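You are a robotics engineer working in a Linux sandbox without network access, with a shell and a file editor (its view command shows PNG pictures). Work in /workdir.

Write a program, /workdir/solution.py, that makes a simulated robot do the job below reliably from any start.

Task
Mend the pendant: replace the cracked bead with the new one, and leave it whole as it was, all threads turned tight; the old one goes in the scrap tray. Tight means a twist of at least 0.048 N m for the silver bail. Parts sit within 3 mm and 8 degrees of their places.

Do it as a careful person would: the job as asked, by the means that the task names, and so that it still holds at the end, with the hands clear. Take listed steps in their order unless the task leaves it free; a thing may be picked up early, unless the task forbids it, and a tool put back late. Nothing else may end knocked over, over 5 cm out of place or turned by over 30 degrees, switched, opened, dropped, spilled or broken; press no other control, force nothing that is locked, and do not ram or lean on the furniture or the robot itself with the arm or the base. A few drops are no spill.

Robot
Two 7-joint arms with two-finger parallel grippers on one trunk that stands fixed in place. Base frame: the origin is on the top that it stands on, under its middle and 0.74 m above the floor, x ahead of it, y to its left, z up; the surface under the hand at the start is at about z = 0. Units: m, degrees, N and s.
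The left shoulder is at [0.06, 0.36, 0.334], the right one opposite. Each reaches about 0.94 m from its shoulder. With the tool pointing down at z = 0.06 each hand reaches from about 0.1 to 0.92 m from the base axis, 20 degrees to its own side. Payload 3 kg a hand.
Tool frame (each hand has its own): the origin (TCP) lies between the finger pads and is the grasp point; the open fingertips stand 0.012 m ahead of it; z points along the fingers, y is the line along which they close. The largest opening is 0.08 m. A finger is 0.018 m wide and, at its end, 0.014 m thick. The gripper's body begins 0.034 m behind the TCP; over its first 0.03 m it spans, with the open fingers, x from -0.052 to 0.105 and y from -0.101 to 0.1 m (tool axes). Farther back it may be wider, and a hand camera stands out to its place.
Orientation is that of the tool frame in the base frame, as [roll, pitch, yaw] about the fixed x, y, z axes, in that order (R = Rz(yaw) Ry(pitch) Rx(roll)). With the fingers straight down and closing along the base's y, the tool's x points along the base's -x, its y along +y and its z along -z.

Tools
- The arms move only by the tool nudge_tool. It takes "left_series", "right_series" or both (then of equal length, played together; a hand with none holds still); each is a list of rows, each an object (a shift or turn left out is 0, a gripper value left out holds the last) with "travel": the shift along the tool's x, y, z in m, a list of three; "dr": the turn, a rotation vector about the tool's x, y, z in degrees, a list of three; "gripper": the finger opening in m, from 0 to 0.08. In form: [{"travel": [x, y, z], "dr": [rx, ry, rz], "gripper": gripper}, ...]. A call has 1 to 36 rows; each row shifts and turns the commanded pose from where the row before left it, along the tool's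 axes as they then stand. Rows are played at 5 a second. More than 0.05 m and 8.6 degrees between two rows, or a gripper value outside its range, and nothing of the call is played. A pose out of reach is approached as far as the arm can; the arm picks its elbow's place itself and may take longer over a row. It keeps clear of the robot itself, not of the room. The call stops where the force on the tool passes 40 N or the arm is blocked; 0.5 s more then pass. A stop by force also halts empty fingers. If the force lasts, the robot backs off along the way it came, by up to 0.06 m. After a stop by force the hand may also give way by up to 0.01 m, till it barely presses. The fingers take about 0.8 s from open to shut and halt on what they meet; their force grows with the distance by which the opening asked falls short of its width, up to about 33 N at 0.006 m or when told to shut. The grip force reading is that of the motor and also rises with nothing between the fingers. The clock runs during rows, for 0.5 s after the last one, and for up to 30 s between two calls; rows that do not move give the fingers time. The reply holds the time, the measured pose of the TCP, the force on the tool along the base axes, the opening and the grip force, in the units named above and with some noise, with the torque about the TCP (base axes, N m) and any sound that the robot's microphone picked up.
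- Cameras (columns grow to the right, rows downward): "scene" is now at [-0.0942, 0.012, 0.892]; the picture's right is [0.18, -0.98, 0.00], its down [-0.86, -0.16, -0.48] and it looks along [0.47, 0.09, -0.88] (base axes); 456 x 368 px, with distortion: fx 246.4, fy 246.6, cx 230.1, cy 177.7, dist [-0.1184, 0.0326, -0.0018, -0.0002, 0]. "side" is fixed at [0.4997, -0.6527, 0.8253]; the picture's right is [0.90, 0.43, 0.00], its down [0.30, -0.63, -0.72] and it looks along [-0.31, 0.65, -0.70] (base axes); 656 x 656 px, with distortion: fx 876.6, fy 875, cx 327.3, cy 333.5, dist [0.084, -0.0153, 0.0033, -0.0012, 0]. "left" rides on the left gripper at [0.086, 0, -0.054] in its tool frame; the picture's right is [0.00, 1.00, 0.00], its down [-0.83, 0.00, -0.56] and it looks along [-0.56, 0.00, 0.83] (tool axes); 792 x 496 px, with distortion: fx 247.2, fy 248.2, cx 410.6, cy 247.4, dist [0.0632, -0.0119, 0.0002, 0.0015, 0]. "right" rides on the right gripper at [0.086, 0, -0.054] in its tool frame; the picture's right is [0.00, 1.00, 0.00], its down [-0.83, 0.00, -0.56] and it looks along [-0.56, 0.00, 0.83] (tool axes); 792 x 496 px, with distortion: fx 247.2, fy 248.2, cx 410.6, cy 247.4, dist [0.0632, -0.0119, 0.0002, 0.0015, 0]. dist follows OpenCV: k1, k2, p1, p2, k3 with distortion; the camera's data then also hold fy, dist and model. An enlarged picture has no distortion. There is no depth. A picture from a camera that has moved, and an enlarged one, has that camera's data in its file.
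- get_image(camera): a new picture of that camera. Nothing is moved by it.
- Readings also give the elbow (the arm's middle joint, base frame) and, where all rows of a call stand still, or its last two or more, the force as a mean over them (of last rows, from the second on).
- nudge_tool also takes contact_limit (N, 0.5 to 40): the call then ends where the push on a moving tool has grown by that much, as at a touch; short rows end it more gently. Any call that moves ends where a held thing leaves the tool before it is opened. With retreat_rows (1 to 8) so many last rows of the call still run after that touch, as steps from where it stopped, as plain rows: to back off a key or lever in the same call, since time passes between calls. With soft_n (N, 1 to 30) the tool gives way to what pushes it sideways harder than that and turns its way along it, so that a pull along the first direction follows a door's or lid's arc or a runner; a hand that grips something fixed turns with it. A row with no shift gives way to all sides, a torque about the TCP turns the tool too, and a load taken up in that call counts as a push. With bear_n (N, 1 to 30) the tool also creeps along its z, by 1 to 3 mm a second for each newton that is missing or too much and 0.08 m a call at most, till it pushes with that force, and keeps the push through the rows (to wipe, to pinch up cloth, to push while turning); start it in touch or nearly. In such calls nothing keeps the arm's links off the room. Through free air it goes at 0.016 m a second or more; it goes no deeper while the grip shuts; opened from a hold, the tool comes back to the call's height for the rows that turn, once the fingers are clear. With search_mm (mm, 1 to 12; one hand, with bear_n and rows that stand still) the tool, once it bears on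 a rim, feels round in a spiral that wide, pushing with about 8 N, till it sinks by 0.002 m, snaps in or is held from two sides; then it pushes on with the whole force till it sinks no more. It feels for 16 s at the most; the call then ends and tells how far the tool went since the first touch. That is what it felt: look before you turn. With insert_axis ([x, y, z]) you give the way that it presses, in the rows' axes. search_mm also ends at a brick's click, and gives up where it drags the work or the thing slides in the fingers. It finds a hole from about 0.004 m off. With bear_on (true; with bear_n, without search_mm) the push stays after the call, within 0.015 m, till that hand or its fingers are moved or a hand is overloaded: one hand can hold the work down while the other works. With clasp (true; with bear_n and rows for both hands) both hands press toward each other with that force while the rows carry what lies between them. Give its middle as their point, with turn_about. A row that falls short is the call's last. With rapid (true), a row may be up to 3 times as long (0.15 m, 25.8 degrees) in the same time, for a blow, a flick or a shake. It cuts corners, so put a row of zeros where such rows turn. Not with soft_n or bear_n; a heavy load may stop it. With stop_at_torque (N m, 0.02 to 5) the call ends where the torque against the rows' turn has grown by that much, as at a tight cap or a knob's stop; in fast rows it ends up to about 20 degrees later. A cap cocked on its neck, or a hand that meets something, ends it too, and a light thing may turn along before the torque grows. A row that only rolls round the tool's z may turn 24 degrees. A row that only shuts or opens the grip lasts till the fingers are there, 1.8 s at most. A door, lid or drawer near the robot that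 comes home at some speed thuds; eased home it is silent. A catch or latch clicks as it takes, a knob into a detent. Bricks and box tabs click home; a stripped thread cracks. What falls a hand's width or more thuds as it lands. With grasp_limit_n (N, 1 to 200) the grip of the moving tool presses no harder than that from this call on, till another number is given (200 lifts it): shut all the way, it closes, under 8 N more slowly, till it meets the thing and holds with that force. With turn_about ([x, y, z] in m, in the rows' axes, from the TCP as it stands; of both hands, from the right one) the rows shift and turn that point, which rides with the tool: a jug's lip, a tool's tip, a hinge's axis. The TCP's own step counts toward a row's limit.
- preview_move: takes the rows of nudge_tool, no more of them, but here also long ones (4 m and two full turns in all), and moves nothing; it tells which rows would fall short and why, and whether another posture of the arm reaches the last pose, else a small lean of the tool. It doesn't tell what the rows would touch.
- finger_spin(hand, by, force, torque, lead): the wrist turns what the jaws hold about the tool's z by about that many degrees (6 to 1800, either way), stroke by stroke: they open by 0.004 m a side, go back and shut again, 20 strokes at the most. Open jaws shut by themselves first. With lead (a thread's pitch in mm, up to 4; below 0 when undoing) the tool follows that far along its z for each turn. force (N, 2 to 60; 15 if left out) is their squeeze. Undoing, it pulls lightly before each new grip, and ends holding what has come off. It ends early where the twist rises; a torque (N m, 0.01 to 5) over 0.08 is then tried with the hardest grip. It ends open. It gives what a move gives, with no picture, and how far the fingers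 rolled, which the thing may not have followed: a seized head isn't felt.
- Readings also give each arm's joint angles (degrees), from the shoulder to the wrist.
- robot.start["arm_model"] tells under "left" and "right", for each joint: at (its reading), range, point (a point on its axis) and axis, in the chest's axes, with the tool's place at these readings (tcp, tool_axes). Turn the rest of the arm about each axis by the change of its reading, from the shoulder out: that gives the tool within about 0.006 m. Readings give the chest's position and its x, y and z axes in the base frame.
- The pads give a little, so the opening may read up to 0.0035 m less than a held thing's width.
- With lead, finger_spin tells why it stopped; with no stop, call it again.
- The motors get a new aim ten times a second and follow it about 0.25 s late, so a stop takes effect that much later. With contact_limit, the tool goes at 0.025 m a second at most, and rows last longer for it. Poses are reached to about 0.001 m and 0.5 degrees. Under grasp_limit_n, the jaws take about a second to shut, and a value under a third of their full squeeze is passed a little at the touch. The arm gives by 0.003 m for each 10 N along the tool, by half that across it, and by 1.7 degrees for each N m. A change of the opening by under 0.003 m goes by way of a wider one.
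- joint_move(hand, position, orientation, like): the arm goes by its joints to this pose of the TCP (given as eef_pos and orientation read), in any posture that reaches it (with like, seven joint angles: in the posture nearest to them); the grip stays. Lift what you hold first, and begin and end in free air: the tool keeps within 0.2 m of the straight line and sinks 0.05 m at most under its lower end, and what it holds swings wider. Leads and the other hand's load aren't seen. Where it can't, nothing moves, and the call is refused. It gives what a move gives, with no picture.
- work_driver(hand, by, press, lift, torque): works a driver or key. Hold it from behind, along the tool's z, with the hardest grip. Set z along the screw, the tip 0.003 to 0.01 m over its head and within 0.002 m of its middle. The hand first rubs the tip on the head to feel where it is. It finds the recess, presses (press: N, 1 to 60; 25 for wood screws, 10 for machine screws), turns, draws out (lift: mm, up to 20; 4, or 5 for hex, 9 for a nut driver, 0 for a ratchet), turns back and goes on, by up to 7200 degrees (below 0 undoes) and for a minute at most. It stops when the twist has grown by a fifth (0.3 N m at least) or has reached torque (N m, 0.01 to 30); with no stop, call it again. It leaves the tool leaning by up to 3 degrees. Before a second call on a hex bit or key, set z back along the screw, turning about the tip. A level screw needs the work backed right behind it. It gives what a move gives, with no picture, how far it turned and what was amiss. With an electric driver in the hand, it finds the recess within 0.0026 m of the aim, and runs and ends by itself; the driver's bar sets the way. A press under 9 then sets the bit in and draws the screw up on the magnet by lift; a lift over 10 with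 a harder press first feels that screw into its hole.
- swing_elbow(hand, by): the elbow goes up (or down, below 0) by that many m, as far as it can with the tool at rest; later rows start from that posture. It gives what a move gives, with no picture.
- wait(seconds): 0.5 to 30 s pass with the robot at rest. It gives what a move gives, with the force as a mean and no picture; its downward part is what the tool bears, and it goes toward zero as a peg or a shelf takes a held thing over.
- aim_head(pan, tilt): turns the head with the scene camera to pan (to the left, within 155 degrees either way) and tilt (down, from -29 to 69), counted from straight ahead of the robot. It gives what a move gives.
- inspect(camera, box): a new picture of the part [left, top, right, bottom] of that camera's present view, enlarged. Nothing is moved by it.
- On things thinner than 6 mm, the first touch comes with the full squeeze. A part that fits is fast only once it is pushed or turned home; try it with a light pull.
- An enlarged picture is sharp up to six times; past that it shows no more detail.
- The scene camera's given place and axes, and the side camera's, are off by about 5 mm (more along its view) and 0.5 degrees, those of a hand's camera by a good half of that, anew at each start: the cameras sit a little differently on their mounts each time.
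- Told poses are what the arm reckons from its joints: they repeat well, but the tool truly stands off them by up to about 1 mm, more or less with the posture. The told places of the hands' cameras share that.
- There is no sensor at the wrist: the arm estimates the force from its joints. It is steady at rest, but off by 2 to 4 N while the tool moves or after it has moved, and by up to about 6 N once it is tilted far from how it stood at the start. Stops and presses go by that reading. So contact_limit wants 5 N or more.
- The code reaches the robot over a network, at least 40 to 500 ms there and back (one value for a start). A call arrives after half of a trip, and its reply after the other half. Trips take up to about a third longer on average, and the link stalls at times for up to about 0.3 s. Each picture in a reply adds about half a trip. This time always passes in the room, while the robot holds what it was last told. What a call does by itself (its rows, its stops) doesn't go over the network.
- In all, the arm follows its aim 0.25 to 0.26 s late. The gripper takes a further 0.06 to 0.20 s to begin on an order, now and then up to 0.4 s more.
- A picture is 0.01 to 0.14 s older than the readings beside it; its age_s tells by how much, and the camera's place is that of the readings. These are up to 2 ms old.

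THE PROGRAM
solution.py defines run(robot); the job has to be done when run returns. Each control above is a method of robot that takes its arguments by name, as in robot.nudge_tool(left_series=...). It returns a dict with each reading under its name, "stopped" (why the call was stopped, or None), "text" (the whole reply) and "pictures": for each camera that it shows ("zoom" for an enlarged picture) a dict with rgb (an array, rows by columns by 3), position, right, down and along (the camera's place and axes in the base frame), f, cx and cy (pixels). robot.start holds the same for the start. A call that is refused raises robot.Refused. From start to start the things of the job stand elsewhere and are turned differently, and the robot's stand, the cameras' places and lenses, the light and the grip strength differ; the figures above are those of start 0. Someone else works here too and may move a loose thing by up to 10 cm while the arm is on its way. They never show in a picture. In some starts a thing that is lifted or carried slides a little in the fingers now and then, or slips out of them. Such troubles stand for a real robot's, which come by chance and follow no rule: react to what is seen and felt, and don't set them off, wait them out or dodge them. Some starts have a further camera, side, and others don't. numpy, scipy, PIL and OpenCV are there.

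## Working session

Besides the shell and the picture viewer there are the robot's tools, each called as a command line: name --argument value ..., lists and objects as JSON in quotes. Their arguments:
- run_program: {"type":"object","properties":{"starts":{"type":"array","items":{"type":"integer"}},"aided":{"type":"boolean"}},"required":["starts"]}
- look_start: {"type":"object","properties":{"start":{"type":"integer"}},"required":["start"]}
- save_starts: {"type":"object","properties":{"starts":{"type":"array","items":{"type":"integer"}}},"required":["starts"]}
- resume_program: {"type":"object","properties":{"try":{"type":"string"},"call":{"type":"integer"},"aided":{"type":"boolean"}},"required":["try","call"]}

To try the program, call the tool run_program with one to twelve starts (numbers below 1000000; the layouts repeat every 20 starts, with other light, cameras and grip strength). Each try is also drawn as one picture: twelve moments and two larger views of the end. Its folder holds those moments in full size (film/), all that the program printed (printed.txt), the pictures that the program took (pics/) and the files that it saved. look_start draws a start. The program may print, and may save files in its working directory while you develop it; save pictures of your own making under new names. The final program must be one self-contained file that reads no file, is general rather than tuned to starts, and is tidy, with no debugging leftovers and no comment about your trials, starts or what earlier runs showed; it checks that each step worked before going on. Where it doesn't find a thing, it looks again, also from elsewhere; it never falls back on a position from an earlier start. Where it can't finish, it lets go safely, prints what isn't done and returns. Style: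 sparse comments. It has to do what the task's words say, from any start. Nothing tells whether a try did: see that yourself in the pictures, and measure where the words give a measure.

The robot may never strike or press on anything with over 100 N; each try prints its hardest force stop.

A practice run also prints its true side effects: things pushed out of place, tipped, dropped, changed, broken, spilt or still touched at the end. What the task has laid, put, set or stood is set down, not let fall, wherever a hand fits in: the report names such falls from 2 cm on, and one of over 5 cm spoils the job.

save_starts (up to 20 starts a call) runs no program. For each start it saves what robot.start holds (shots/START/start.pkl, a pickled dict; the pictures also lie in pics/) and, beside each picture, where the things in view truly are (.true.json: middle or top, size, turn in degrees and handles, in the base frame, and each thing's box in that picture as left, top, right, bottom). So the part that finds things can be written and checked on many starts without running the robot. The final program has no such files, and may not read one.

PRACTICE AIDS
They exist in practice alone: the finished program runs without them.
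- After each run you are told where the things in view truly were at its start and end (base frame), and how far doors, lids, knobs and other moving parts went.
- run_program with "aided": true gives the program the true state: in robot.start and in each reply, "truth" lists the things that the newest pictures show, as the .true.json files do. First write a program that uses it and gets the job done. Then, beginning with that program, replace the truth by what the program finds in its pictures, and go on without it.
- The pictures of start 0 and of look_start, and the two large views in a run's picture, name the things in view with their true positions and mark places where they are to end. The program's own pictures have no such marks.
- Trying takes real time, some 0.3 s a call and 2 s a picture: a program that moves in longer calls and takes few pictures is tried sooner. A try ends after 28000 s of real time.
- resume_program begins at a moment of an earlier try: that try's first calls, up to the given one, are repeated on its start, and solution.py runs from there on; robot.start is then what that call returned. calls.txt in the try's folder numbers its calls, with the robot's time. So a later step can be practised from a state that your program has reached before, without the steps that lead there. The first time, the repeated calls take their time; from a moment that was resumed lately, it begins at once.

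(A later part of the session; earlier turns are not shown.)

```bash
cd /workdir; python3 -c "
import pickle,json,glob
for i in range(20):
    s=pickle.load(open(f'shots/{i}/start.pkl','rb'))
    print('==',i,list(s['pictures']), s['left_eef_pos'],s['right_eef_pos'], s.get('head pan, tilt'), s['chest position'], s['pictures']['scene']['position'])
    seen={}
    for f in glob.glob(f'shots/{i}/pics/*.true.json'):
        d=json.load(open(f))
        for t in (d if isinstance(d,list) else d.get('things',d)):
            seen[t['name']]=t
    for n,t in seen.items(): print('   ',{k:v for k,v in t.items() if k!='box'})
"
```

```text
== 0 ['scene', 'right', 'left', 'side'] [0.5949, 0.2462, 0.357] [0.601, -0.2736, 0.4043] [10.3, 61.3] [-0.0002, -0.0001, 0.3339] [-0.0942  0.012   0.892 ]
    {'name': 'white bead', 'centre': [0.21, -0.02, 0.065], 'size': [0.014, 0.013, 0.01], 'yaw': -90.0, 'tilt': 0, 'foot_top_z': [0.06, 0.07]}
    {'name': 'purple bead', 'centre': [0.21, -0.02, 0.076], 'size': [0.018, 0.017, 0.013], 'yaw': -90.0, 'tilt': 0, 'foot_top_z': [0.07, 0.083]}
    {'name': 'new bead', 'centre': [0.169, -0.175, 0.016], 'size': [0.022, 0.021, 0.016], 'yaw': 171.0, 'tilt': 0, 'foot_top_z': [0.008, 0.024]}
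    {'name': 'amber bead', 'centre': [0.21, -0.02, 0.105], 'size': [0.018, 0.017, 0.013], 'yaw': -90.0, 'tilt': 0, 'foot_top_z': [0.099, 0.112]}
    {'name': 'black bead', 'centre': [0.21, -0.02, 0.117], 'size': [0.016, 0.015, 0.011], 'yaw': -90.0, 'tilt': 0, 'foot_top_z': [0.112, 0.123]}
    {'name': 'pink bead', 'centre': [0.21, -0.02, 0.128], 'size': [0.014, 0.013, 0.01], 'yaw': -90.0, 'tilt': 0, 'foot_top_z': [0.123, 0.133]}
    {'name': 'silver bail', 'centre': [0.21, -0.02, 0.145], 'size': [0.015, 0.014, 0.023], 'yaw': -90.0, 'tilt': 0, 'foot_top_z': [0.134, 0.157]}
    {'name': 'cracked bead', 'centre': [0.21, -0.02, 0.091], 'size': [0.022, 0.021, 0.016], 'yaw': -90.0, 'tilt': 0, 'foot_top_z': [0.083, 0.099]}
    {'name': 'scrap tray', 'top': [0.225, 0.12, 0.012], 'size': [0.066, 0.066], 'yaw': 90.0}
    {'name': 'pendant leaflet', 'centre': [0.507, -0.018, 0.133], 'size': [0.42, 0.193, 0.265], 'yaw': -88.0, 'tilt': 0, 'foot_top_z': [0.0, 0.265]}
== 1 ['scene', 'right', 'left', 'side'] [0.4627, 0.487, 0.3073] [0.5568, -0.0594, 0.3283] None [-0.0, -0.0001, 0.334] [-0.1717 -0.1955  0.8382]
    {'name': 'white bead', 'centre': [0.21, 0.08, 0.065], 'size': [0.014, 0.013, 0.01], 'yaw': -90.0, 'tilt': 0, 'foot_top_z': [0.06, 0.07]}
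    {'name': 'purple bead', 'centre': [0.21, 0.08, 0.076], 'size': [0.018, 0.017, 0.013], 'yaw': -90.0, 'tilt': 0, 'foot_top_z': [0.07, 0.083]}
    {'name': 'new bead', 'centre': [0.313, 0.039, 0.008], 'size': [0.022, 0.021, 0.016], 'yaw': -154.0, 'tilt': 0, 'foot_top_z': [0.0, 0.016]}
    {'name': 'amber bead', 'centre': [0.21, 0.08, 0.105], 'size': [0.018, 0.017, 0.013], 'yaw': -90.0, 'tilt': 0, 'foot_top_z': [0.099, 0.112]}
    {'name': 'black bead', 'centre': [0.21, 0.08, 0.117], 'size': [0.016, 0.015, 0.011], 'yaw': -90.0, 'tilt': 0, 'foot_top_z': [0.112, 0.123]}
    {'name': 'pink bead', 'centre': [0.21, 0.08, 0.128], 'size': [0.014, 0.013, 0.01], 'yaw': -90.0, 'tilt': 0, 'foot_top_z': [0.123, 0.133]}
    {'name': 'silver bail', 'centre': [0.21, 0.08, 0.145], 'size': [0.015, 0.014, 0.023], 'yaw': -90.0, 'tilt': 0, 'foot_top_z': [0.134, 0.157]}
    {'name': 'cracked bead', 'centre': [0.21, 0.08, 0.091], 'size': [0.022, 0.021, 0.016], 'yaw': -90.0, 'tilt': 0, 'foot_top_z': [0.083, 0.099]}
    {'name': 'scrap tray', 'top': [0.225, 0.22, 0.012], 'size': [0.066, 0.066], 'yaw': 90.0}
    {'name': 'pendant leaflet', 'centre': [0.492, 0.013, 0.133], 'size': [0.42, 0.193, 0.265], 'yaw': -95.0, 'tilt': 0, 'foot_top_z': [0.0, 0.265]}
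== 2 ['scene', 'right', 'left', 'side'] [0.5577, 0.0427, 0.3046] [0.5516, -0.4272, 0.3514] None [0.0001, -0.0002, 0.3339] [ 0.3906 -0.796   0.782 ]
    {'name': 'purple bead', 'centre': [0.21, -0.07, 0.076], 'size': [0.018, 0.017, 0.013], 'yaw': -90.0, 'tilt': 0, 'foot_top_z': [0.07, 0.083]}
    {'name': 'new bead', 'centre': [0.243, -0.232, 0.016], 'size': [0.022, 0.021, 0.016], 'yaw': 60.0, 'tilt': 0, 'foot_top_z': [0.008, 0.024]}
    {'name': 'amber bead', 'centre': [0.21, -0.07, 0.105], 'size': [0.018, 0.017, 0.013], 'yaw': -90.0, 'tilt': 0, 'foot_top_z': [0.099, 0.112]}
    {'name': 'black bead', 'centre': [0.21, -0.07, 0.117], 'size': [0.016, 0.015, 0.011], 'yaw': -90.0, 'tilt': 0, 'foot_top_z': [0.112, 0.123]}
    {'name': 'pink bead', 'centre': [0.21, -0.07, 0.128], 'size': [0.014, 0.013, 0.01], 'yaw': -90.0, 'tilt': 0, 'foot_top_z': [0.123, 0.133]}
    {'name': 'silver bail', 'centre': [0.21, -0.07, 0.145], 'size': [0.015, 0.014, 0.023], 'yaw': -90.0, 'tilt': 0, 'foot_top_z': [0.134, 0.157]}
    {'name': 'cracked bead', 'centre': [0.21, -0.07, 0.091], 'size': [0.022, 0.021, 0.016], 'yaw': -90.0, 'tilt': 0, 'foot_top_z': [0.083, 0.099]}
    {'name': 'scrap tray', 'centre': [0.225, 0.07, 0.017], 'size': [0.075, 0.075, 0.018], 'yaw': -90.0, 'tilt': 0, 'foot_top_z': [0.008, 0.026]}
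    {'name': 'pendant leaflet', 'centre': [0.495, 0.064, 0.133], 'size': [0.42, 0.193, 0.265], 'yaw': -91.0, 'tilt': 0, 'foot_top_z': [0.0, 0.265]}
    {'name': 'purple cloth', 'centre': [0.377, -0.523, 0.0], 'corners': [[0.249, -0.393, 0.001], [0.245, -0.642, 0.001], [0.497, -0.649, 0.001], [0.501, -0.4, 0.002]], 'top_z': 0.002, 'own_corners': [[0.249, -0.393, 0.001], [0.245, -0.642, 0.001], [0.497, -0.649, 0.001], [0.501, -0.4, 0.002]], 'lies_open': 1.0}
== 3 ['scene', 'right', 'left', 'side'] [0.6351, 0.2749, 0.337] [0.546, -0.2803, 0.3426] None [0.0002, -0.0, 0.3341] [ 0.6227 -0.6854  0.7294]
    {'name': 'white bead', 'centre': [0.21, -0.02, 0.065], 'size': [0.014, 0.013, 0.01], 'yaw': -90.0, 'tilt': 0, 'foot_top_z': [0.06, 0.07]}
    {'name': 'purple bead', 'centre': [0.21, -0.02, 0.076], 'size': [0.018, 0.017, 0.013], 'yaw': -90.0, 'tilt': 0, 'foot_top_z': [0.07, 0.083]}
    {'name': 'new bead', 'centre': [0.124, -0.068, 0.016], 'size': [0.022, 0.021, 0.016], 'yaw': 159.0, 'tilt': 0, 'foot_top_z': [0.008, 0.024]}
    {'name': 'amber bead', 'centre': [0.21, -0.02, 0.105], 'size': [0.018, 0.017, 0.013], 'yaw': -90.0, 'tilt': 0, 'foot_top_z': [0.099, 0.112]}
    {'name': 'black bead', 'centre': [0.21, -0.02, 0.117], 'size': [0.016, 0.015, 0.011], 'yaw': -90.0, 'tilt': 0, 'foot_top_z': [0.112, 0.123]}
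    {'name': 'pink bead', 'centre': [0.21, -0.02, 0.128], 'size': [0.014, 0.013, 0.01], 'yaw': -90.0, 'tilt': 0, 'foot_top_z': [0.123, 0.133]}
    {'name': 'silver bail', 'centre': [0.21, -0.02, 0.145], 'size': [0.015, 0.014, 0.023], 'yaw': -90.0, 'tilt': 0, 'foot_top_z': [0.134, 0.157]}
    {'name': 'cracked bead', 'centre': [0.21, -0.02, 0.091], 'size': [0.022, 0.021, 0.016], 'yaw': -90.0, 'tilt': 0, 'foot_top_z': [0.083, 0.099]}
    {'name': 'scrap tray', 'top': [0.225, 0.12, 0.012], 'size': [0.066, 0.066], 'yaw': 90.0}
    {'name': 'pendant leaflet', 'centre': [0.506, -0.036, 0.133], 'size': [0.42, 0.193, 0.265], 'yaw': -71.0, 'tilt': 0, 'foot_top_z': [0.0, 0.265]}
    {'name': 'purple cloth', 'centre': [0.377, -0.474, 0.0], 'corners': [[0.249, -0.343, 0.001], [0.244, -0.592, 0.001], [0.497, -0.599, 0.001], [0.501, -0.35, 0.002]], 'top_z': 0.002, 'own_corners': [[0.249, -0.343, 0.001], [0.244, -0.592, 0.001], [0.497, -0.599, 0.001], [0.501, -0.35, 0.002]], 'lies_open': 1.0}
== 4 ['scene', 'right', 'left', 'side'] [0.549, 0.138, 0.3726] [0.4926, -0.3231, 0.3615] None [0.0002, 0.0, 0.3342] [-0.1913  0.455   0.7883]
    {'name': 'white bead', 'centre': [0.21, -0.02, 0.065], 'size': [0.014, 0.013, 0.01], 'yaw': -90.0, 'tilt': 0, 'foot_top_z': [0.06, 0.07]}
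    {'name': 'purple bead', 'centre': [0.21, -0.02, 0.076], 'size': [0.018, 0.017, 0.013], 'yaw': -90.0, 'tilt': 0, 'foot_top_z': [0.07, 0.083]}
    {'name': 'new bead', 'centre': [0.113, -0.012, 0.016], 'size': [0.022, 0.021, 0.016], 'yaw': 138.0, 'tilt': 0, 'foot_top_z': [0.008, 0.024]}
    {'name': 'amber bead', 'centre': [0.21, -0.02, 0.105], 'size': [0.018, 0.017, 0.013], 'yaw': -90.0, 'tilt': 0, 'foot_top_z': [0.099, 0.112]}
    {'name': 'black bead', 'centre': [0.21, -0.02, 0.117], 'size': [0.016, 0.015, 0.011], 'yaw': -90.0, 'tilt': 0, 'foot_top_z': [0.112, 0.123]}
    {'name': 'pink bead', 'centre': [0.21, -0.02, 0.128], 'size': [0.014, 0.013, 0.01], 'yaw': -90.0, 'tilt': 0, 'foot_top_z': [0.123, 0.133]}
    {'name': 'silver bail', 'centre': [0.21, -0.02, 0.145], 'size': [0.015, 0.014, 0.023], 'yaw': -90.0, 'tilt': 0, 'foot_top_z': [0.134, 0.157]}
    {'name': 'cracked bead', 'centre': [0.21, -0.02, 0.091], 'size': [0.022, 0.021, 0.016], 'yaw': -90.0, 'tilt': 0, 'foot_top_z': [0.083, 0.099]}
    {'name': 'scrap tray', 'centre': [0.298, -0.145, 0.016], 'size': [0.075, 0.075, 0.018], 'yaw': -78.0, 'tilt': 9, 'foot_top_z': [0.0, 0.032]}
    {'name': 'pendant leaflet', 'centre': [0.512, -0.021, 0.133], 'size': [0.42, 0.193, 0.265], 'yaw': -80.0, 'tilt': 0, 'foot_top_z': [0.0, 0.265]}
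    {'name': 'purple cloth', 'centre': [0.377, -0.473, 0.0], 'corners': [[0.249, -0.343, 0.001], [0.245, -0.592, 0.001], [0.497, -0.599, 0.001], [0.501, -0.35, 0.002]], 'top_z': 0.002, 'own_corners': [[0.249, -0.343, 0.001], [0.245, -0.592, 0.001], [0.497, -0.599, 0.001], [0.501, -0.35, 0.002]], 'lies_open': 1.0}
== 5 ['scene', 'right', 'left', 'side'] [0.6232, 0.1224, 0.3079] [0.5981, -0.2823, 0.403] None [0.0, -0.0001, 0.3341] [-0.1272  0.4597  0.8053]
    {'name': 'white bead', 'centre': [0.21, -0.02, 0.065], 'size': [0.014, 0.013, 0.01], 'yaw': -90.0, 'tilt': 0, 'foot_top_z': [0.06, 0.07]}
    {'name': 'purple bead', 'centre': [0.21, -0.02, 0.076], 'size': [0.018, 0.017, 0.013], 'yaw': -90.0, 'tilt': 0, 'foot_top_z': [0.07, 0.083]}
    {'name': 'new bead', 'centre': [0.164, -0.212, 0.016], 'size': [0.022, 0.021, 0.016], 'yaw': -7.0, 'tilt': 0, 'foot_top_z': [0.008, 0.024]}
    {'name': 'amber bead', 'centre': [0.21, -0.02, 0.105], 'size': [0.018, 0.017, 0.013], 'yaw': -90.0, 'tilt': 0, 'foot_top_z': [0.099, 0.112]}
    {'name': 'black bead', 'centre': [0.21, -0.02, 0.117], 'size': [0.016, 0.015, 0.011], 'yaw': -90.0, 'tilt': 0, 'foot_top_z': [0.112, 0.123]}
    {'name': 'pink bead', 'centre': [0.21, -0.02, 0.128], 'size': [0.014, 0.013, 0.01], 'yaw': -90.0, 'tilt': 0, 'foot_top_z': [0.123, 0.133]}
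    {'name': 'silver bail', 'centre': [0.21, -0.02, 0.145], 'size': [0.015, 0.014, 0.023], 'yaw': -90.0, 'tilt': 0, 'foot_top_z': [0.134, 0.157]}
    {'name': 'cracked bead', 'centre': [0.21, -0.02, 0.091], 'size': [0.022, 0.021, 0.016], 'yaw': -90.0, 'tilt': 0, 'foot_top_z': [0.083, 0.099]}
    {'name': 'scrap tray', 'top': [0.225, 0.12, 0.012], 'size': [0.066, 0.066], 'yaw': 90.0}
    {'name': 'pendant leaflet', 'centre': [0.496, -0.109, 0.133], 'size': [0.42, 0.193, 0.265], 'yaw': -82.0, 'tilt': 0, 'foot_top_z': [0.0, 0.265]}
== 6 ['scene', 'right', 'left', 'side'] [0.5348, 0.406, 0.3332] [0.534, -0.0098, 0.3444] None [-0.0, 0.0002, 0.3339] [ 0.3098 -0.5524  0.7767]
    {'name': 'purple bead', 'centre': [0.21, 0.08, 0.076], 'size': [0.018, 0.017, 0.013], 'yaw': -90.0, 'tilt': 0, 'foot_top_z': [0.07, 0.083]}
    {'name': 'new bead', 'centre': [0.176, -0.133, 0.008], 'size': [0.022, 0.021, 0.016], 'yaw': -124.0, 'tilt': 0, 'foot_top_z': [0.0, 0.016]}
    {'name': 'amber bead', 'centre': [0.21, 0.08, 0.105], 'size': [0.018, 0.017, 0.013], 'yaw': -90.0, 'tilt': 0, 'foot_top_z': [0.099, 0.112]}
    {'name': 'black bead', 'centre': [0.21, 0.08, 0.117], 'size': [0.016, 0.015, 0.011], 'yaw': -90.0, 'tilt': 0, 'foot_top_z': [0.112, 0.123]}
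    {'name': 'pink bead', 'centre': [0.21, 0.08, 0.128], 'size': [0.014, 0.013, 0.01], 'yaw': -90.0, 'tilt': 0, 'foot_top_z': [0.123, 0.133]}
    {'name': 'silver bail', 'centre': [0.21, 0.08, 0.145], 'size': [0.015, 0.014, 0.023], 'yaw': -90.0, 'tilt': 0, 'foot_top_z': [0.134, 0.157]}
    {'name': 'cracked bead', 'centre': [0.21, 0.08, 0.091], 'size': [0.022, 0.021, 0.016], 'yaw': -90.0, 'tilt': 0, 'foot_top_z': [0.083, 0.099]}
    {'name': 'scrap tray', 'top': [0.225, 0.22, 0.012], 'size': [0.066, 0.066], 'yaw': 90.0}
    {'name': 'pendant leaflet', 'centre': [0.512, 0.005, 0.133], 'size': [0.42, 0.193, 0.265], 'yaw': -83.0, 'tilt': 0, 'foot_top_z': [0.0, 0.265]}
== 7 ['scene', 'right', 'left', 'side'] [0.6383, 0.1167, 0.3515] [0.4326, -0.3554, 0.3281] None [-0.0001, -0.0001, 0.3341] [ 0.1534 -0.693   0.8078]
    {'name': 'purple bead', 'centre': [0.21, -0.02, 0.076], 'size': [0.018, 0.017, 0.013], 'yaw': -90.0, 'tilt': 0, 'foot_top_z': [0.07, 0.083]}
    {'name': 'new bead', 'centre': [0.127, -0.083, 0.016], 'size': [0.022, 0.021, 0.016], 'yaw': 21.0, 'tilt': 0, 'foot_top_z': [0.008, 0.024]}
    {'name': 'amber bead', 'centre': [0.21, -0.02, 0.105], 'size': [0.018, 0.017, 0.013], 'yaw': -90.0, 'tilt': 0, 'foot_top_z': [0.099, 0.112]}
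    {'name': 'black bead', 'centre': [0.21, -0.02, 0.117], 'size': [0.016, 0.015, 0.011], 'yaw': -90.0, 'tilt': 0, 'foot_top_z': [0.112, 0.123]}
    {'name': 'silver bail', 'centre': [0.21, -0.02, 0.145], 'size': [0.015, 0.014, 0.023], 'yaw': -90.0, 'tilt': 0, 'foot_top_z': [0.134, 0.157]}
    {'name': 'cracked bead', 'centre': [0.21, -0.02, 0.091], 'size': [0.022, 0.021, 0.016], 'yaw': -90.0, 'tilt': 0, 'foot_top_z': [0.083, 0.099]}
    {'name': 'scrap tray', 'centre': [0.295, -0.126, 0.016], 'size': [0.075, 0.075, 0.018], 'yaw': -83.0, 'tilt': 10, 'foot_top_z': [0.0, 0.033]}
    {'name': 'pendant leaflet', 'centre': [0.509, 0.084, 0.133], 'size': [0.42, 0.193, 0.265], 'yaw': -107.0, 'tilt': 0, 'foot_top_z': [0.0, 0.265]}
    {'name': 'purple cloth', 'centre': [0.377, -0.473, 0.0], 'corners': [[0.249, -0.343, 0.001], [0.245, -0.592, 0.001], [0.497, -0.599, 0.001], [0.501, -0.35, 0.002]], 'top_z': 0.002, 'own_corners': [[0.249, -0.343, 0.001], [0.245, -0.592, 0.001], [0.497, -0.599, 0.001], [0.501, -0.35, 0.002]], 'lies_open': 1.0}
== 8 ['scene', 'right', 'left', 'side'] [0.4752, 0.4204, 0.3992] [0.5539, 0.0137, 0.3941] None [0.0, -0.0002, 0.334] [-0.3738 -0.312   0.3665]
    {'name': 'white bead', 'centre': [0.21, 0.08, 0.065], 'size': [0.014, 0.013, 0.01], 'yaw': -90.0, 'tilt': 0, 'foot_top_z': [0.06, 0.07]}
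    {'name': 'purple bead', 'centre': [0.21, 0.08, 0.076], 'size': [0.018, 0.017, 0.013], 'yaw': -90.0, 'tilt': 0, 'foot_top_z': [0.07, 0.083]}
    {'name': 'new bead', 'centre': [0.282, -0.036, 0.016], 'size': [0.022, 0.021, 0.016], 'yaw': 92.0, 'tilt': 0, 'foot_top_z': [0.008, 0.024]}
    {'name': 'amber bead', 'centre': [0.21, 0.08, 0.105], 'size': [0.018, 0.017, 0.013], 'yaw': -90.0, 'tilt': 0, 'foot_top_z': [0.099, 0.112]}
    {'name': 'black bead', 'centre': [0.21, 0.08, 0.117], 'size': [0.016, 0.015, 0.011], 'yaw': -90.0, 'tilt': 0, 'foot_top_z': [0.112, 0.123]}
    {'name': 'pink bead', 'centre': [0.21, 0.08, 0.128], 'size': [0.014, 0.013, 0.01], 'yaw': -90.0, 'tilt': 0, 'foot_top_z': [0.123, 0.133]}
    {'name': 'silver bail', 'centre': [0.21, 0.08, 0.145], 'size': [0.015, 0.014, 0.023], 'yaw': -90.0, 'tilt': 0, 'foot_top_z': [0.134, 0.157]}
    {'name': 'cracked bead', 'centre': [0.21, 0.08, 0.091], 'size': [0.022, 0.021, 0.016], 'yaw': -90.0, 'tilt': 0, 'foot_top_z': [0.083, 0.099]}
    {'name': 'scrap tray', 'top': [0.225, 0.22, 0.012], 'size': [0.066, 0.066], 'yaw': 90.0}
    {'name': 'pendant leaflet', 'centre': [0.479, 0.083, 0.133], 'size': [0.42, 0.193, 0.265], 'yaw': -107.0, 'tilt': 0, 'foot_top_z': [0.0, 0.265]}
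== 9 ['scene', 'right', 'left', 'side'] [0.6779, 0.1536, 0.3425] [0.5641, -0.2899, 0.3148] None [-0.0001, -0.0, 0.3341] [-0.2278  0.4057  0.7277]
    {'name': 'white bead', 'centre': [0.21, -0.02, 0.065], 'size': [0.014, 0.013, 0.01], 'yaw': -90.0, 'tilt': 0, 'foot_top_z': [0.06, 0.07]}
< truncated lines 102-126 >
..., 'size': [0.018, 0.017, 0.013], 'yaw': -90.0, 'tilt': 0, 'foot_top_z': [0.099, 0.112]}
    {'name': 'black bead', 'centre': [0.21, -0.02, 0.117], 'size': [0.016, 0.015, 0.011], 'yaw': -90.0, 'tilt': 0, 'foot_top_z': [0.112, 0.123]}
    {'name': 'pink bead', 'centre': [0.21, -0.02, 0.128], 'size': [0.014, 0.013, 0.01], 'yaw': -90.0, 'tilt': 0, 'foot_top_z': [0.123, 0.133]}
    {'name': 'silver bail', 'centre': [0.21, -0.02, 0.145], 'size': [0.015, 0.014, 0.023], 'yaw': -90.0, 'tilt': 0, 'foot_top_z': [0.134, 0.157]}
    {'name': 'cracked bead', 'centre': [0.21, -0.02, 0.091], 'size': [0.022, 0.021, 0.016], 'yaw': -90.0, 'tilt': 0, 'foot_top_z': [0.083, 0.099]}
    {'name': 'scrap tray', 'top': [0.225, 0.12, 0.012], 'size': [0.066, 0.066], 'yaw': 90.0}
    {'name': 'pendant leaflet', 'centre': [0.482, -0.027, 0.133], 'size': [0.42, 0.193, 0.265], 'yaw': -103.0, 'tilt': 0, 'foot_top_z': [0.0, 0.265]}
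    {'name': 'purple cloth', 'centre': [0.377, -0.474, 0.0], 'corners': [[0.249, -0.343, 0.001], [0.244, -0.592, 0.001], [0.497, -0.599, 0.001], [0.501, -0.35, 0.002]], 'top_z': 0.002, 'own_corners': [[0.249, -0.343, 0.001], [0.244, -0.592, 0.001], [0.497, -0.599, 0.001], [0.501, -0.35, 0.002]], 'lies_open': 1.0}
== 12 ['scene', 'right', 'left', 'side'] [0.5896, 0.1969, 0.3838] [0.4926, -0.1938, 0.343] None [-0.0001, -0.0001, 0.3341] [ 0.4948 -0.5867  0.7895]
    {'name': 'white bead', 'centre': [0.21, -0.02, 0.065], 'size': [0.014, 0.013, 0.01], 'yaw': -90.0, 'tilt': 0, 'foot_top_z': [0.06, 0.07]}
    {'name': 'purple bead', 'centre': [0.21, -0.02, 0.076], 'size': [0.018, 0.017, 0.013], 'yaw': -90.0, 'tilt': 0, 'foot_top_z': [0.07, 0.083]}
    {'name': 'new bead', 'centre': [0.286, -0.004, 0.016], 'size': [0.022, 0.021, 0.016], 'yaw': -77.0, 'tilt': 0, 'foot_top_z': [0.008, 0.024]}
    {'name': 'amber bead', 'centre': [0.21, -0.02, 0.105], 'size': [0.018, 0.017, 0.013], 'yaw': -90.0, 'tilt': 0, 'foot_top_z': [0.099, 0.112]}
    {'name': 'black bead', 'centre': [0.21, -0.02, 0.117], 'size': [0.016, 0.015, 0.011], 'yaw': -90.0, 'tilt': 0, 'foot_top_z': [0.112, 0.123]}
    {'name': 'pink bead', 'centre': [0.21, -0.02, 0.128], 'size': [0.014, 0.013, 0.01], 'yaw': -90.0, 'tilt': 0, 'foot_top_z': [0.123, 0.133]}
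    {'name': 'silver bail', 'centre': [0.21, -0.02, 0.145], 'size': [0.015, 0.014, 0.023], 'yaw': -90.0, 'tilt': 0, 'foot_top_z': [0.134, 0.157]}
    {'name': 'cracked bead', 'centre': [0.21, -0.02, 0.091], 'size': [0.022, 0.021, 0.016], 'yaw': -90.0, 'tilt': 0, 'foot_top_z': [0.083, 0.099]}
    {'name': 'scrap tray', 'top': [0.225, 0.12, 0.012], 'size': [0.066, 0.066], 'yaw': 90.0}
    {'name': 'pendant leaflet', 'centre': [0.504, -0.013, 0.133], 'size': [0.42, 0.193, 0.265], 'yaw': -74.0, 'tilt': 0, 'foot_top_z': [0.0, 0.265]}
== 13 ['scene', 'right', 'left', 'side'] [0.6189, -0.0129, 0.3136] [0.4298, -0.4607, 0.3452] [-39.4, 58.8] [-0.0001, -0.0, 0.334] [-0.1061 -0.0444  0.8949]
    {'name': 'white bead', 'centre': [0.21, -0.07, 0.065], 'size': [0.014, 0.013, 0.01], 'yaw': -90.0, 'tilt': 0, 'foot_top_z': [0.06, 0.07]}
    {'name': 'purple bead', 'centre': [0.21, -0.07, 0.076], 'size': [0.018, 0.017, 0.013], 'yaw': -90.0, 'tilt': 0, 'foot_top_z': [0.07, 0.083]}
    {'name': 'new bead', 'centre': [0.288, -0.056, 0.016], 'size': [0.022, 0.021, 0.016], 'yaw': 30.0, 'tilt': 0, 'foot_top_z': [0.008, 0.024]}
    {'name': 'amber bead', 'centre': [0.21, -0.07, 0.105], 'size': [0.018, 0.017, 0.013], 'yaw': -90.0, 'tilt': 0, 'foot_top_z': [0.099, 0.112]}
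    {'name': 'black bead', 'centre': [0.21, -0.07, 0.117], 'size': [0.016, 0.015, 0.011], 'yaw': -90.0, 'tilt': 0, 'foot_top_z': [0.112, 0.123]}
    {'name': 'pink bead', 'centre': [0.21, -0.07, 0.128], 'size': [0.014, 0.013, 0.01], 'yaw': -90.0, 'tilt': 0, 'foot_top_z': [0.123, 0.133]}
    {'name': 'silver bail', 'centre': [0.21, -0.07, 0.145], 'size': [0.015, 0.014, 0.023], 'yaw': -90.0, 'tilt': 0, 'foot_top_z': [0.134, 0.157]}
    {'name': 'cracked bead', 'centre': [0.21, -0.07, 0.091], 'size': [0.022, 0.021, 0.016], 'yaw': -90.0, 'tilt': 0, 'foot_top_z': [0.083, 0.099]}
    {'name': 'scrap tray', 'centre': [0.221, -0.249, 0.017], 'size': [0.075, 0.075, 0.018], 'yaw': -173.0, 'tilt': 0, 'foot_top_z': [0.008, 0.026]}
    {'name': 'pendant leaflet', 'centre': [0.519, -0.076, 0.133], 'size': [0.42, 0.193, 0.265], 'yaw': -102.0, 'tilt': 0, 'foot_top_z': [0.0, 0.265]}
    {'name': 'purple cloth', 'centre': [0.377, -0.523, 0.0], 'corners': [[0.249, -0.393, 0.001], [0.245, -0.642, 0.001], [0.497, -0.649, 0.001], [0.501, -0.4, 0.002]], 'top_z': 0.002, 'own_corners': [[0.249, -0.393, 0.001], [0.245, -0.642, 0.001], [0.497, -0.649, 0.001], [0.501, -0.4, 0.002]], 'lies_open': 1.0}
== 14 ['scene', 'right', 'left', 'side'] [0.5927, 0.2037, 0.3987] [0.5769, -0.2452, 0.3705] None [-0.0001, -0.0001, 0.3341] [ 0.4705 -0.6693  0.7665]
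    {'name': 'white bead', 'centre': [0.21, -0.02, 0.065], 'size': [0.014, 0.013, 0.01], 'yaw': -90.0, 'tilt': 0, 'foot_top_z': [0.06, 0.07]}
    {'name': 'purple bead', 'centre': [0.21, -0.02, 0.076], 'size': [0.018, 0.017, 0.013], 'yaw': -90.0, 'tilt': 0, 'foot_top_z': [0.07, 0.083]}
    {'name': 'new bead', 'centre': [0.256, -0.116, 0.016], 'size': [0.022, 0.021, 0.016], 'yaw': -45.0, 'tilt': 0, 'foot_top_z': [0.008, 0.024]}
    {'name': 'amber bead', 'centre': [0.21, -0.02, 0.105], 'size': [0.018, 0.017, 0.013], 'yaw': -90.0, 'tilt': 0, 'foot_top_z': [0.099, 0.112]}
    {'name': 'black bead', 'centre': [0.21, -0.02, 0.117], 'size': [0.016, 0.015, 0.011], 'yaw': -90.0, 'tilt': 0, 'foot_top_z': [0.112, 0.123]}
    {'name': 'pink bead', 'centre': [0.21, -0.02, 0.128], 'size': [0.014, 0.013, 0.01], 'yaw': -90.0, 'tilt': 0, 'foot_top_z': [0.123, 0.133]}
    {'name': 'silver bail', 'centre': [0.21, -0.02, 0.145], 'size': [0.015, 0.014, 0.023], 'yaw': -90.0, 'tilt': 0, 'foot_top_z': [0.134, 0.157]}
    {'name': 'cracked bead', 'centre': [0.21, -0.02, 0.091], 'size': [0.022, 0.021, 0.016], 'yaw': -90.0, 'tilt': 0, 'foot_top_z': [0.083, 0.099]}
    {'name': 'scrap tray', 'top': [0.225, 0.12, 0.012], 'size': [0.066, 0.066], 'yaw': 90.0}
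    {'name': 'pendant leaflet', 'centre': [0.501, -0.007, 0.133], 'size': [0.42, 0.193, 0.265], 'yaw': -108.0, 'tilt': 0, 'foot_top_z': [0.0, 0.265]}
== 15 ['scene', 'right', 'left', 'side'] [0.4321, 0.3858, 0.3967] [0.5837, -0.127, 0.3487] None [0.0001, -0.0001, 0.3341] [-0.2558 -0.5515  0.3645]
    {'name': 'white bead', 'centre': [0.21, 0.08, 0.065], 'size': [0.014, 0.013, 0.01], 'yaw': -90.0, 'tilt': 0, 'foot_top_z': [0.06, 0.07]}
    {'name': 'purple bead', 'centre': [0.21, 0.08, 0.076], 'size': [0.018, 0.017, 0.013], 'yaw': -90.0, 'tilt': 0, 'foot_top_z': [0.07, 0.083]}
    {'name': 'new bead', 'centre': [0.287, 0.076, 0.016], 'size': [0.022, 0.021, 0.016], 'yaw': -164.0, 'tilt': 0, 'foot_top_z': [0.008, 0.024]}
    {'name': 'amber bead', 'centre': [0.21, 0.08, 0.105], 'size': [0.018, 0.017, 0.013], 'yaw': -90.0, 'tilt': 0, 'foot_top_z': [0.099, 0.112]}
    {'name': 'black bead', 'centre': [0.21, 0.08, 0.117], 'size': [0.016, 0.015, 0.011], 'yaw': -90.0, 'tilt': 0, 'foot_top_z': [0.112, 0.123]}
    {'name': 'pink bead', 'centre': [0.21, 0.08, 0.128], 'size': [0.014, 0.013, 0.01], 'yaw': -90.0, 'tilt': 0, 'foot_top_z': [0.123, 0.133]}
    {'name': 'silver bail', 'centre': [0.21, 0.08, 0.145], 'size': [0.015, 0.014, 0.023], 'yaw': -90.0, 'tilt': 0, 'foot_top_z': [0.134, 0.157]}
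    {'name': 'cracked bead', 'centre': [0.21, 0.08, 0.091], 'size': [0.022, 0.021, 0.016], 'yaw': -90.0, 'tilt': 0, 'foot_top_z': [0.083, 0.099]}
    {'name': 'scrap tray', 'top': [0.202, -0.075, 0.012], 'size': [0.066, 0.066], 'yaw': -53.0}
    {'name': 'pendant leaflet', 'centre': [0.507, 0.077, 0.133], 'size': [0.42, 0.193, 0.265], 'yaw': -99.0, 'tilt': 0, 'foot_top_z': [0.0, 0.265]}
== 16 ['scene', 'right', 'left', 'side'] [0.6056, 0.2201, 0.4083] [0.5212, -0.2497, 0.3404] [-5.4, 70.2] [0.0, -0.0, 0.334] [-0.105  -0.0053  0.8825]
    {'name': 'white bead', 'centre': [0.21, -0.02, 0.065], 'size': [0.014, 0.013, 0.01], 'yaw': -90.0, 'tilt': 0, 'foot_top_z': [0.06, 0.07]}
    {'name': 'purple bead', 'centre': [0.21, -0.02, 0.076], 'size': [0.018, 0.017, 0.013], 'yaw': -90.0, 'tilt': 0, 'foot_top_z': [0.07, 0.083]}
    {'name': 'new bead', 'centre': [0.123, -0.039, 0.016], 'size': [0.022, 0.021, 0.016], 'yaw': -178.0, 'tilt': 0, 'foot_top_z': [0.008, 0.024]}
    {'name': 'amber bead', 'centre': [0.21, -0.02, 0.105], 'size': [0.018, 0.017, 0.013], 'yaw': -90.0, 'tilt': 0, 'foot_top_z': [0.099, 0.112]}
    {'name': 'black bead', 'centre': [0.21, -0.02, 0.117], 'size': [0.016, 0.015, 0.011], 'yaw': -90.0, 'tilt': 0, 'foot_top_z': [0.112, 0.123]}
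    {'name': 'pink bead', 'centre': [0.21, -0.02, 0.128], 'size': [0.014, 0.013, 0.01], 'yaw': -90.0, 'tilt': 0, 'foot_top_z': [0.123, 0.133]}
    {'name': 'silver bail', 'centre': [0.21, -0.02, 0.145], 'size': [0.015, 0.014, 0.023], 'yaw': -90.0, 'tilt': 0, 'foot_top_z': [0.134, 0.157]}
    {'name': 'cracked bead', 'centre': [0.21, -0.02, 0.091], 'size': [0.022, 0.021, 0.016], 'yaw': -90.0, 'tilt': 0, 'foot_top_z': [0.083, 0.099]}
    {'name': 'scrap tray', 'top': [0.225, 0.12, 0.012], 'size': [0.066, 0.066], 'yaw': 90.0}
    {'name': 'pendant leaflet', 'centre': [0.512, -0.034, 0.133], 'size': [0.42, 0.193, 0.265], 'yaw': -82.0, 'tilt': 0, 'foot_top_z': [0.0, 0.265]}
    {'name': 'purple cloth', 'centre': [0.377, -0.474, 0.0], 'corners': [[0.249, -0.343, 0.001], [0.244, -0.592, 0.001], [0.497, -0.599, 0.001], [0.501, -0.35, 0.002]], 'top_z': 0.002, 'own_corners': [[0.249, -0.343, 0.001], [0.244, -0.592, 0.001], [0.497, -0.599, 0.001], [0.501, -0.35, 0.002]], 'lies_open': 1.0}
== 17 ['scene', 'right', 'left', 'side'] [0.5106, 0.1884, 0.3834] [0.5459, -0.2592, 0.3052] [-10.0, 60.0] [-0.0001, -0.0, 0.3341] [-0.0926 -0.0118  0.8935]
    {'name': 'white bead', 'centre': [0.21, -0.02, 0.065], 'size': [0.014, 0.013, 0.01], 'yaw': -90.0, 'tilt': 0, 'foot_top_z': [0.06, 0.07]}
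    {'name': 'purple bead', 'centre': [0.21, -0.02, 0.076], 'size': [0.018, 0.017, 0.013], 'yaw': -90.0, 'tilt': 0, 'foot_top_z': [0.07, 0.083]}
    {'name': 'new bead', 'centre': [0.217, -0.101, 0.016], 'size': [0.022, 0.021, 0.016], 'yaw': 100.0, 'tilt': 0, 'foot_top_z': [0.008, 0.024]}
    {'name': 'amber bead', 'centre': [0.21, -0.02, 0.105], 'size': [0.018, 0.017, 0.013], 'yaw': -90.0, 'tilt': 0, 'foot_top_z': [0.099, 0.112]}
    {'name': 'black bead', 'centre': [0.21, -0.02, 0.117], 'size': [0.016, 0.015, 0.011], 'yaw': -90.0, 'tilt': 0, 'foot_top_z': [0.112, 0.123]}
    {'name': 'pink bead', 'centre': [0.21, -0.02, 0.128], 'size': [0.014, 0.013, 0.01], 'yaw': -90.0, 'tilt': 0, 'foot_top_z': [0.123, 0.133]}
    {'name': 'silver bail', 'centre': [0.21, -0.02, 0.145], 'size': [0.015, 0.014, 0.023], 'yaw': -90.0, 'tilt': 0, 'foot_top_z': [0.134, 0.157]}
    {'name': 'cracked bead', 'centre': [0.21, -0.02, 0.091], 'size': [0.022, 0.021, 0.016], 'yaw': -90.0, 'tilt': 0, 'foot_top_z': [0.083, 0.099]}
    {'name': 'scrap tray', 'top': [0.225, 0.12, 0.012], 'size': [0.066, 0.066], 'yaw': 90.0}
    {'name': 'pendant leaflet', 'centre': [0.5, 0.007, 0.133], 'size': [0.42, 0.193, 0.265], 'yaw': -76.0, 'tilt': 0, 'foot_top_z': [0.0, 0.265]}
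    {'name': 'purple cloth', 'centre': [0.377, -0.473, 0.0], 'corners': [[0.249, -0.343, 0.001], [0.245, -0.592, 0.001], [0.497, -0.599, 0.001], [0.501, -0.35, 0.002]], 'top_z': 0.002, 'own_corners': [[0.249, -0.343, 0.001], [0.245, -0.592, 0.001], [0.497, -0.599, 0.001], [0.501, -0.35, 0.002]], 'lies_open': 1.0}
== 18 ['scene', 'right', 'left', 'side'] [0.564, 0.1515, 0.3487] [0.5208, -0.3424, 0.3649] None [-0.0001, 0.0002, 0.3341] [-0.4292  0.3937  0.3354]
    {'name': 'white bead', 'centre': [0.21, -0.02, 0.065], 'size': [0.014, 0.013, 0.01], 'yaw': -90.0, 'tilt': 0, 'foot_top_z': [0.06, 0.07]}
    {'name': 'purple bead', 'centre': [0.21, -0.02, 0.076], 'size': [0.018, 0.017, 0.013], 'yaw': -90.0, 'tilt': 0, 'foot_top_z': [0.07, 0.083]}
    {'name': 'new bead', 'centre': [0.253, -0.167, 0.016], 'size': [0.022, 0.021, 0.016], 'yaw': -152.0, 'tilt': 0, 'foot_top_z': [0.008, 0.024]}
    {'name': 'amber bead', 'centre': [0.21, -0.02, 0.105], 'size': [0.018, 0.017, 0.013], 'yaw': -90.0, 'tilt': 0, 'foot_top_z': [0.099, 0.112]}
    {'name': 'black bead', 'centre': [0.21, -0.02, 0.117], 'size': [0.016, 0.015, 0.011], 'yaw': -90.0, 'tilt': 0, 'foot_top_z': [0.112, 0.123]}
    {'name': 'pink bead', 'centre': [0.21, -0.02, 0.128], 'size': [0.014, 0.013, 0.01], 'yaw': -90.0, 'tilt': 0, 'foot_top_z': [0.123, 0.133]}
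    {'name': 'silver bail', 'centre': [0.21, -0.02, 0.145], 'size': [0.015, 0.014, 0.023], 'yaw': -90.0, 'tilt': 0, 'foot_top_z': [0.134, 0.157]}
    {'name': 'cracked bead', 'centre': [0.21, -0.02, 0.091], 'size': [0.022, 0.021, 0.016], 'yaw': -90.0, 'tilt': 0, 'foot_top_z': [0.083, 0.099]}
    {'name': 'scrap tray', 'top': [0.225, 0.12, 0.012], 'size': [0.066, 0.066], 'yaw': 90.0}
    {'name': 'pendant leaflet', 'centre': [0.481, 0.06, 0.133], 'size': [0.42, 0.193, 0.265], 'yaw': -81.0, 'tilt': 0, 'foot_top_z': [0.0, 0.265]}
    {'name': 'purple cloth', 'centre': [0.377, -0.473, 0.0], 'corners': [[0.249, -0.343, 0.001], [0.245, -0.592, 0.001], [0.497, -0.599, 0.001], [0.501, -0.35, 0.002]], 'top_z': 0.002, 'own_corners': [[0.249, -0.343, 0.001], [0.245, -0.592, 0.001], [0.497, -0.599, 0.001], [0.501, -0.35, 0.002]], 'lies_open': 1.0}
== 19 ['scene', 'right', 'left', 'side'] [0.4256, 0.3473, 0.357] [0.6105, -0.0282, 0.4075] [7.1, 68.8] [0.0001, 0.0, 0.3339] [-0.1033  0.0071  0.8838]
    {'name': 'white bead', 'centre': [0.21, 0.08, 0.065], 'size': [0.014, 0.013, 0.01], 'yaw': -90.0, 'tilt': 0, 'foot_top_z': [0.06, 0.07]}
    {'name': 'purple bead', 'centre': [0.21, 0.08, 0.076], 'size': [0.018, 0.017, 0.013], 'yaw': -90.0, 'tilt': 0, 'foot_top_z': [0.07, 0.083]}
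    {'name': 'new bead', 'centre': [0.203, -0.112, 0.016], 'size': [0.022, 0.021, 0.016], 'yaw': -21.0, 'tilt': 0, 'foot_top_z': [0.008, 0.024]}
    {'name': 'amber bead', 'centre': [0.21, 0.08, 0.105], 'size': [0.018, 0.017, 0.013], 'yaw': -90.0, 'tilt': 0, 'foot_top_z': [0.099, 0.112]}
    {'name': 'black bead', 'centre': [0.21, 0.08, 0.117], 'size': [0.016, 0.015, 0.011], 'yaw': -90.0, 'tilt': 0, 'foot_top_z': [0.112, 0.123]}
    {'name': 'pink bead', 'centre': [0.21, 0.08, 0.128], 'size': [0.014, 0.013, 0.01], 'yaw': -90.0, 'tilt': 0, 'foot_top_z': [0.123, 0.133]}
    {'name': 'silver bail', 'centre': [0.21, 0.08, 0.145], 'size': [0.015, 0.014, 0.023], 'yaw': -90.0, 'tilt': 0, 'foot_top_z': [0.134, 0.157]}
    {'name': 'cracked bead', 'centre': [0.21, 0.08, 0.091], 'size': [0.022, 0.021, 0.016], 'yaw': -90.0, 'tilt': 0, 'foot_top_z': [0.083, 0.099]}
    {'name': 'scrap tray', 'centre': [0.225, 0.22, 0.017], 'size': [0.075, 0.075, 0.018], 'yaw': -90.0, 'tilt': 0, 'foot_top_z': [0.008, 0.026]}
    {'name': 'pendant leaflet', 'centre': [0.487, 0.131, 0.133], 'size': [0.42, 0.193, 0.265], 'yaw': -76.0, 'tilt': 0, 'foot_top_z': [0.0, 0.265]}
```

```bash
cd /workdir; mkdir -p dev; python3 -c "
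import cv2,numpy as np
ims=[cv2.resize(cv2.imread(f'shots/{i}/pics/000_scene.png'),(456,368)) for i in range(20)]
for i,im in enumerate(ims): cv2.putText(im,str(i),(5,25),0,0.9,(0,255,255),2)
cv2.imwrite('dev/scenes.png',np.vstack([np.hstack(ims[r*4:r*4+4]) for r in range(5)]))
ims=[cv2.resize(cv2.imread(f'shots/{i}/pics/000_side.png'),(400,400)) for i in range(20)]
for i,im in enumerate(ims): cv2.putText(im,str(i),(5,25),0,0.9,(0,255,255),2)
cv2.imwrite('dev/sides.png',np.vstack([np.hstack(ims[r*5:r*5+5]) for r in range(4)]))
import pickle
for i in range(20):
    s=pickle.load(open(f'shots/{i}/start.pkl','rb'))
    print(i,[(c,p['rgb'].shape[:2],p['f']) for c,p in s['pictures'].items()], s['left_orientation'], s['right_orientation'])
"
```

```text
0 [('scene', (368, 456), 246.4), ('right', (496, 792), 247.2), ('left', (496, 792), 247.2), ('side', (656, 656), 876.6)] [-180.0, 0.0, 180.0] [-180.0, 0.0, 180.0]
1 [('scene', (368, 456), 451.2), ('right', (496, 792), 247.2), ('left', (496, 792), 247.2), ('side', (656, 656), 876.6)] [-180.0, 0.0, -180.0] [180.0, 0.0, 180.0]
2 [('scene', (368, 456), 451.2), ('right', (496, 792), 247.2), ('left', (496, 792), 247.2), ('side', (656, 656), 876.6)] [-180.0, 0.0, 179.9] [-180.0, 0.0, -179.9]
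3 [('scene', (368, 456), 442.9), ('right', (496, 792), 247.2), ('left', (496, 792), 247.2), ('side', (656, 656), 535.2)] [180.0, 0.0, -180.0] [180.0, 0.0, -180.0]
4 [('scene', (368, 456), 451.2), ('right', (496, 792), 247.2), ('left', (496, 792), 247.2), ('side', (656, 656), 844.8)] [-180.0, 0.0, -179.9] [-180.0, 0.0, -179.9]
5 [('scene', (368, 456), 451.2), ('right', (496, 792), 247.2), ('left', (496, 792), 247.2), ('side', (656, 656), 841.2)] [-180.0, 0.0, 180.0] [-180.0, 0.0, 180.0]
6 [('scene', (368, 456), 444.4), ('right', (496, 792), 247.2), ('left', (496, 792), 247.2), ('side', (656, 656), 775.4)] [180.0, 0.0, -180.0] [180.0, 0.0, -180.0]
7 [('scene', (368, 456), 447.3), ('right', (496, 792), 247.2), ('left', (496, 792), 247.2), ('side', (656, 656), 628.3)] [180.0, 0.0, -179.9] [-179.9, 0.0, -180.0]
8 [('scene', (368, 456), 444.0), ('right', (496, 792), 247.2), ('left', (496, 792), 247.2), ('side', (656, 656), 816.6)] [-180.0, 0.1, -179.9] [-180.0, 0.0, 180.0]
9 [('scene', (368, 456), 451.2), ('right', (496, 792), 247.2), ('left', (496, 792), 247.2), ('side', (656, 656), 876.6)] [-180.0, 0.0, 180.0] [-180.0, 0.0, -179.9]
10 [('scene', (368, 456), 402.7), ('right', (496, 792), 247.2), ('left', (496, 792), 247.2), ('side', (656, 656), 685.9)] [180.0, 0.0, -180.0] [-180.0, 0.0, -179.9]
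11 [('scene', (368, 456), 451.2), ('right', (496, 792), 247.2), ('left', (496, 792), 247.2), ('side', (656, 656), 828.6)] [180.0, 0.0, 180.0] [180.0, 0.0, -180.0]
12 [('scene', (368, 456), 440.6), ('right', (496, 792), 247.2), ('left', (496, 792), 247.2), ('side', (656, 656), 876.6)] [-180.0, 0.0, -179.9] [-180.0, -0.1, 180.0]
13 [('scene', (368, 456), 243.2), ('right', (496, 792), 247.2), ('left', (496, 792), 247.2), ('side', (656, 656), 876.6)] [180.0, 0.0, -179.9] [180.0, 0.0, 180.0]
14 [('scene', (368, 456), 451.2), ('right', (496, 792), 247.2), ('left', (496, 792), 247.2), ('side', (656, 656), 876.6)] [-180.0, 0.0, -180.0] [-180.0, 0.0, 180.0]
15 [('scene', (368, 456), 439.8), ('right', (496, 792), 247.2), ('left', (496, 792), 247.2), ('side', (656, 656), 635.6)] [179.9, 0.0, -179.9] [-180.0, 0.0, 179.9]
16 [('scene', (368, 456), 242.0), ('right', (496, 792), 247.2), ('left', (496, 792), 247.2), ('side', (656, 656), 876.6)] [180.0, 0.0, 180.0] [-180.0, -0.1, 180.0]
17 [('scene', (368, 456), 253.2), ('right', (496, 792), 247.2), ('left', (496, 792), 247.2), ('side', (656, 656), 874.1)] [180.0, 0.0, -179.9] [180.0, -0.1, -180.0]
18 [('scene', (368, 456), 444.9), ('right', (496, 792), 247.2), ('left', (496, 792), 247.2), ('side', (656, 656), 876.6)] [180.0, 0.0, -179.9] [-180.0, 0.0, 180.0]
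19 [('scene', (368, 456), 252.3), ('right', (496, 792), 247.2), ('left', (496, 792), 247.2), ('side', (656, 656), 876.6)] [-180.0, 0.0, 180.0] [-179.9, 0.1, -180.0]
```

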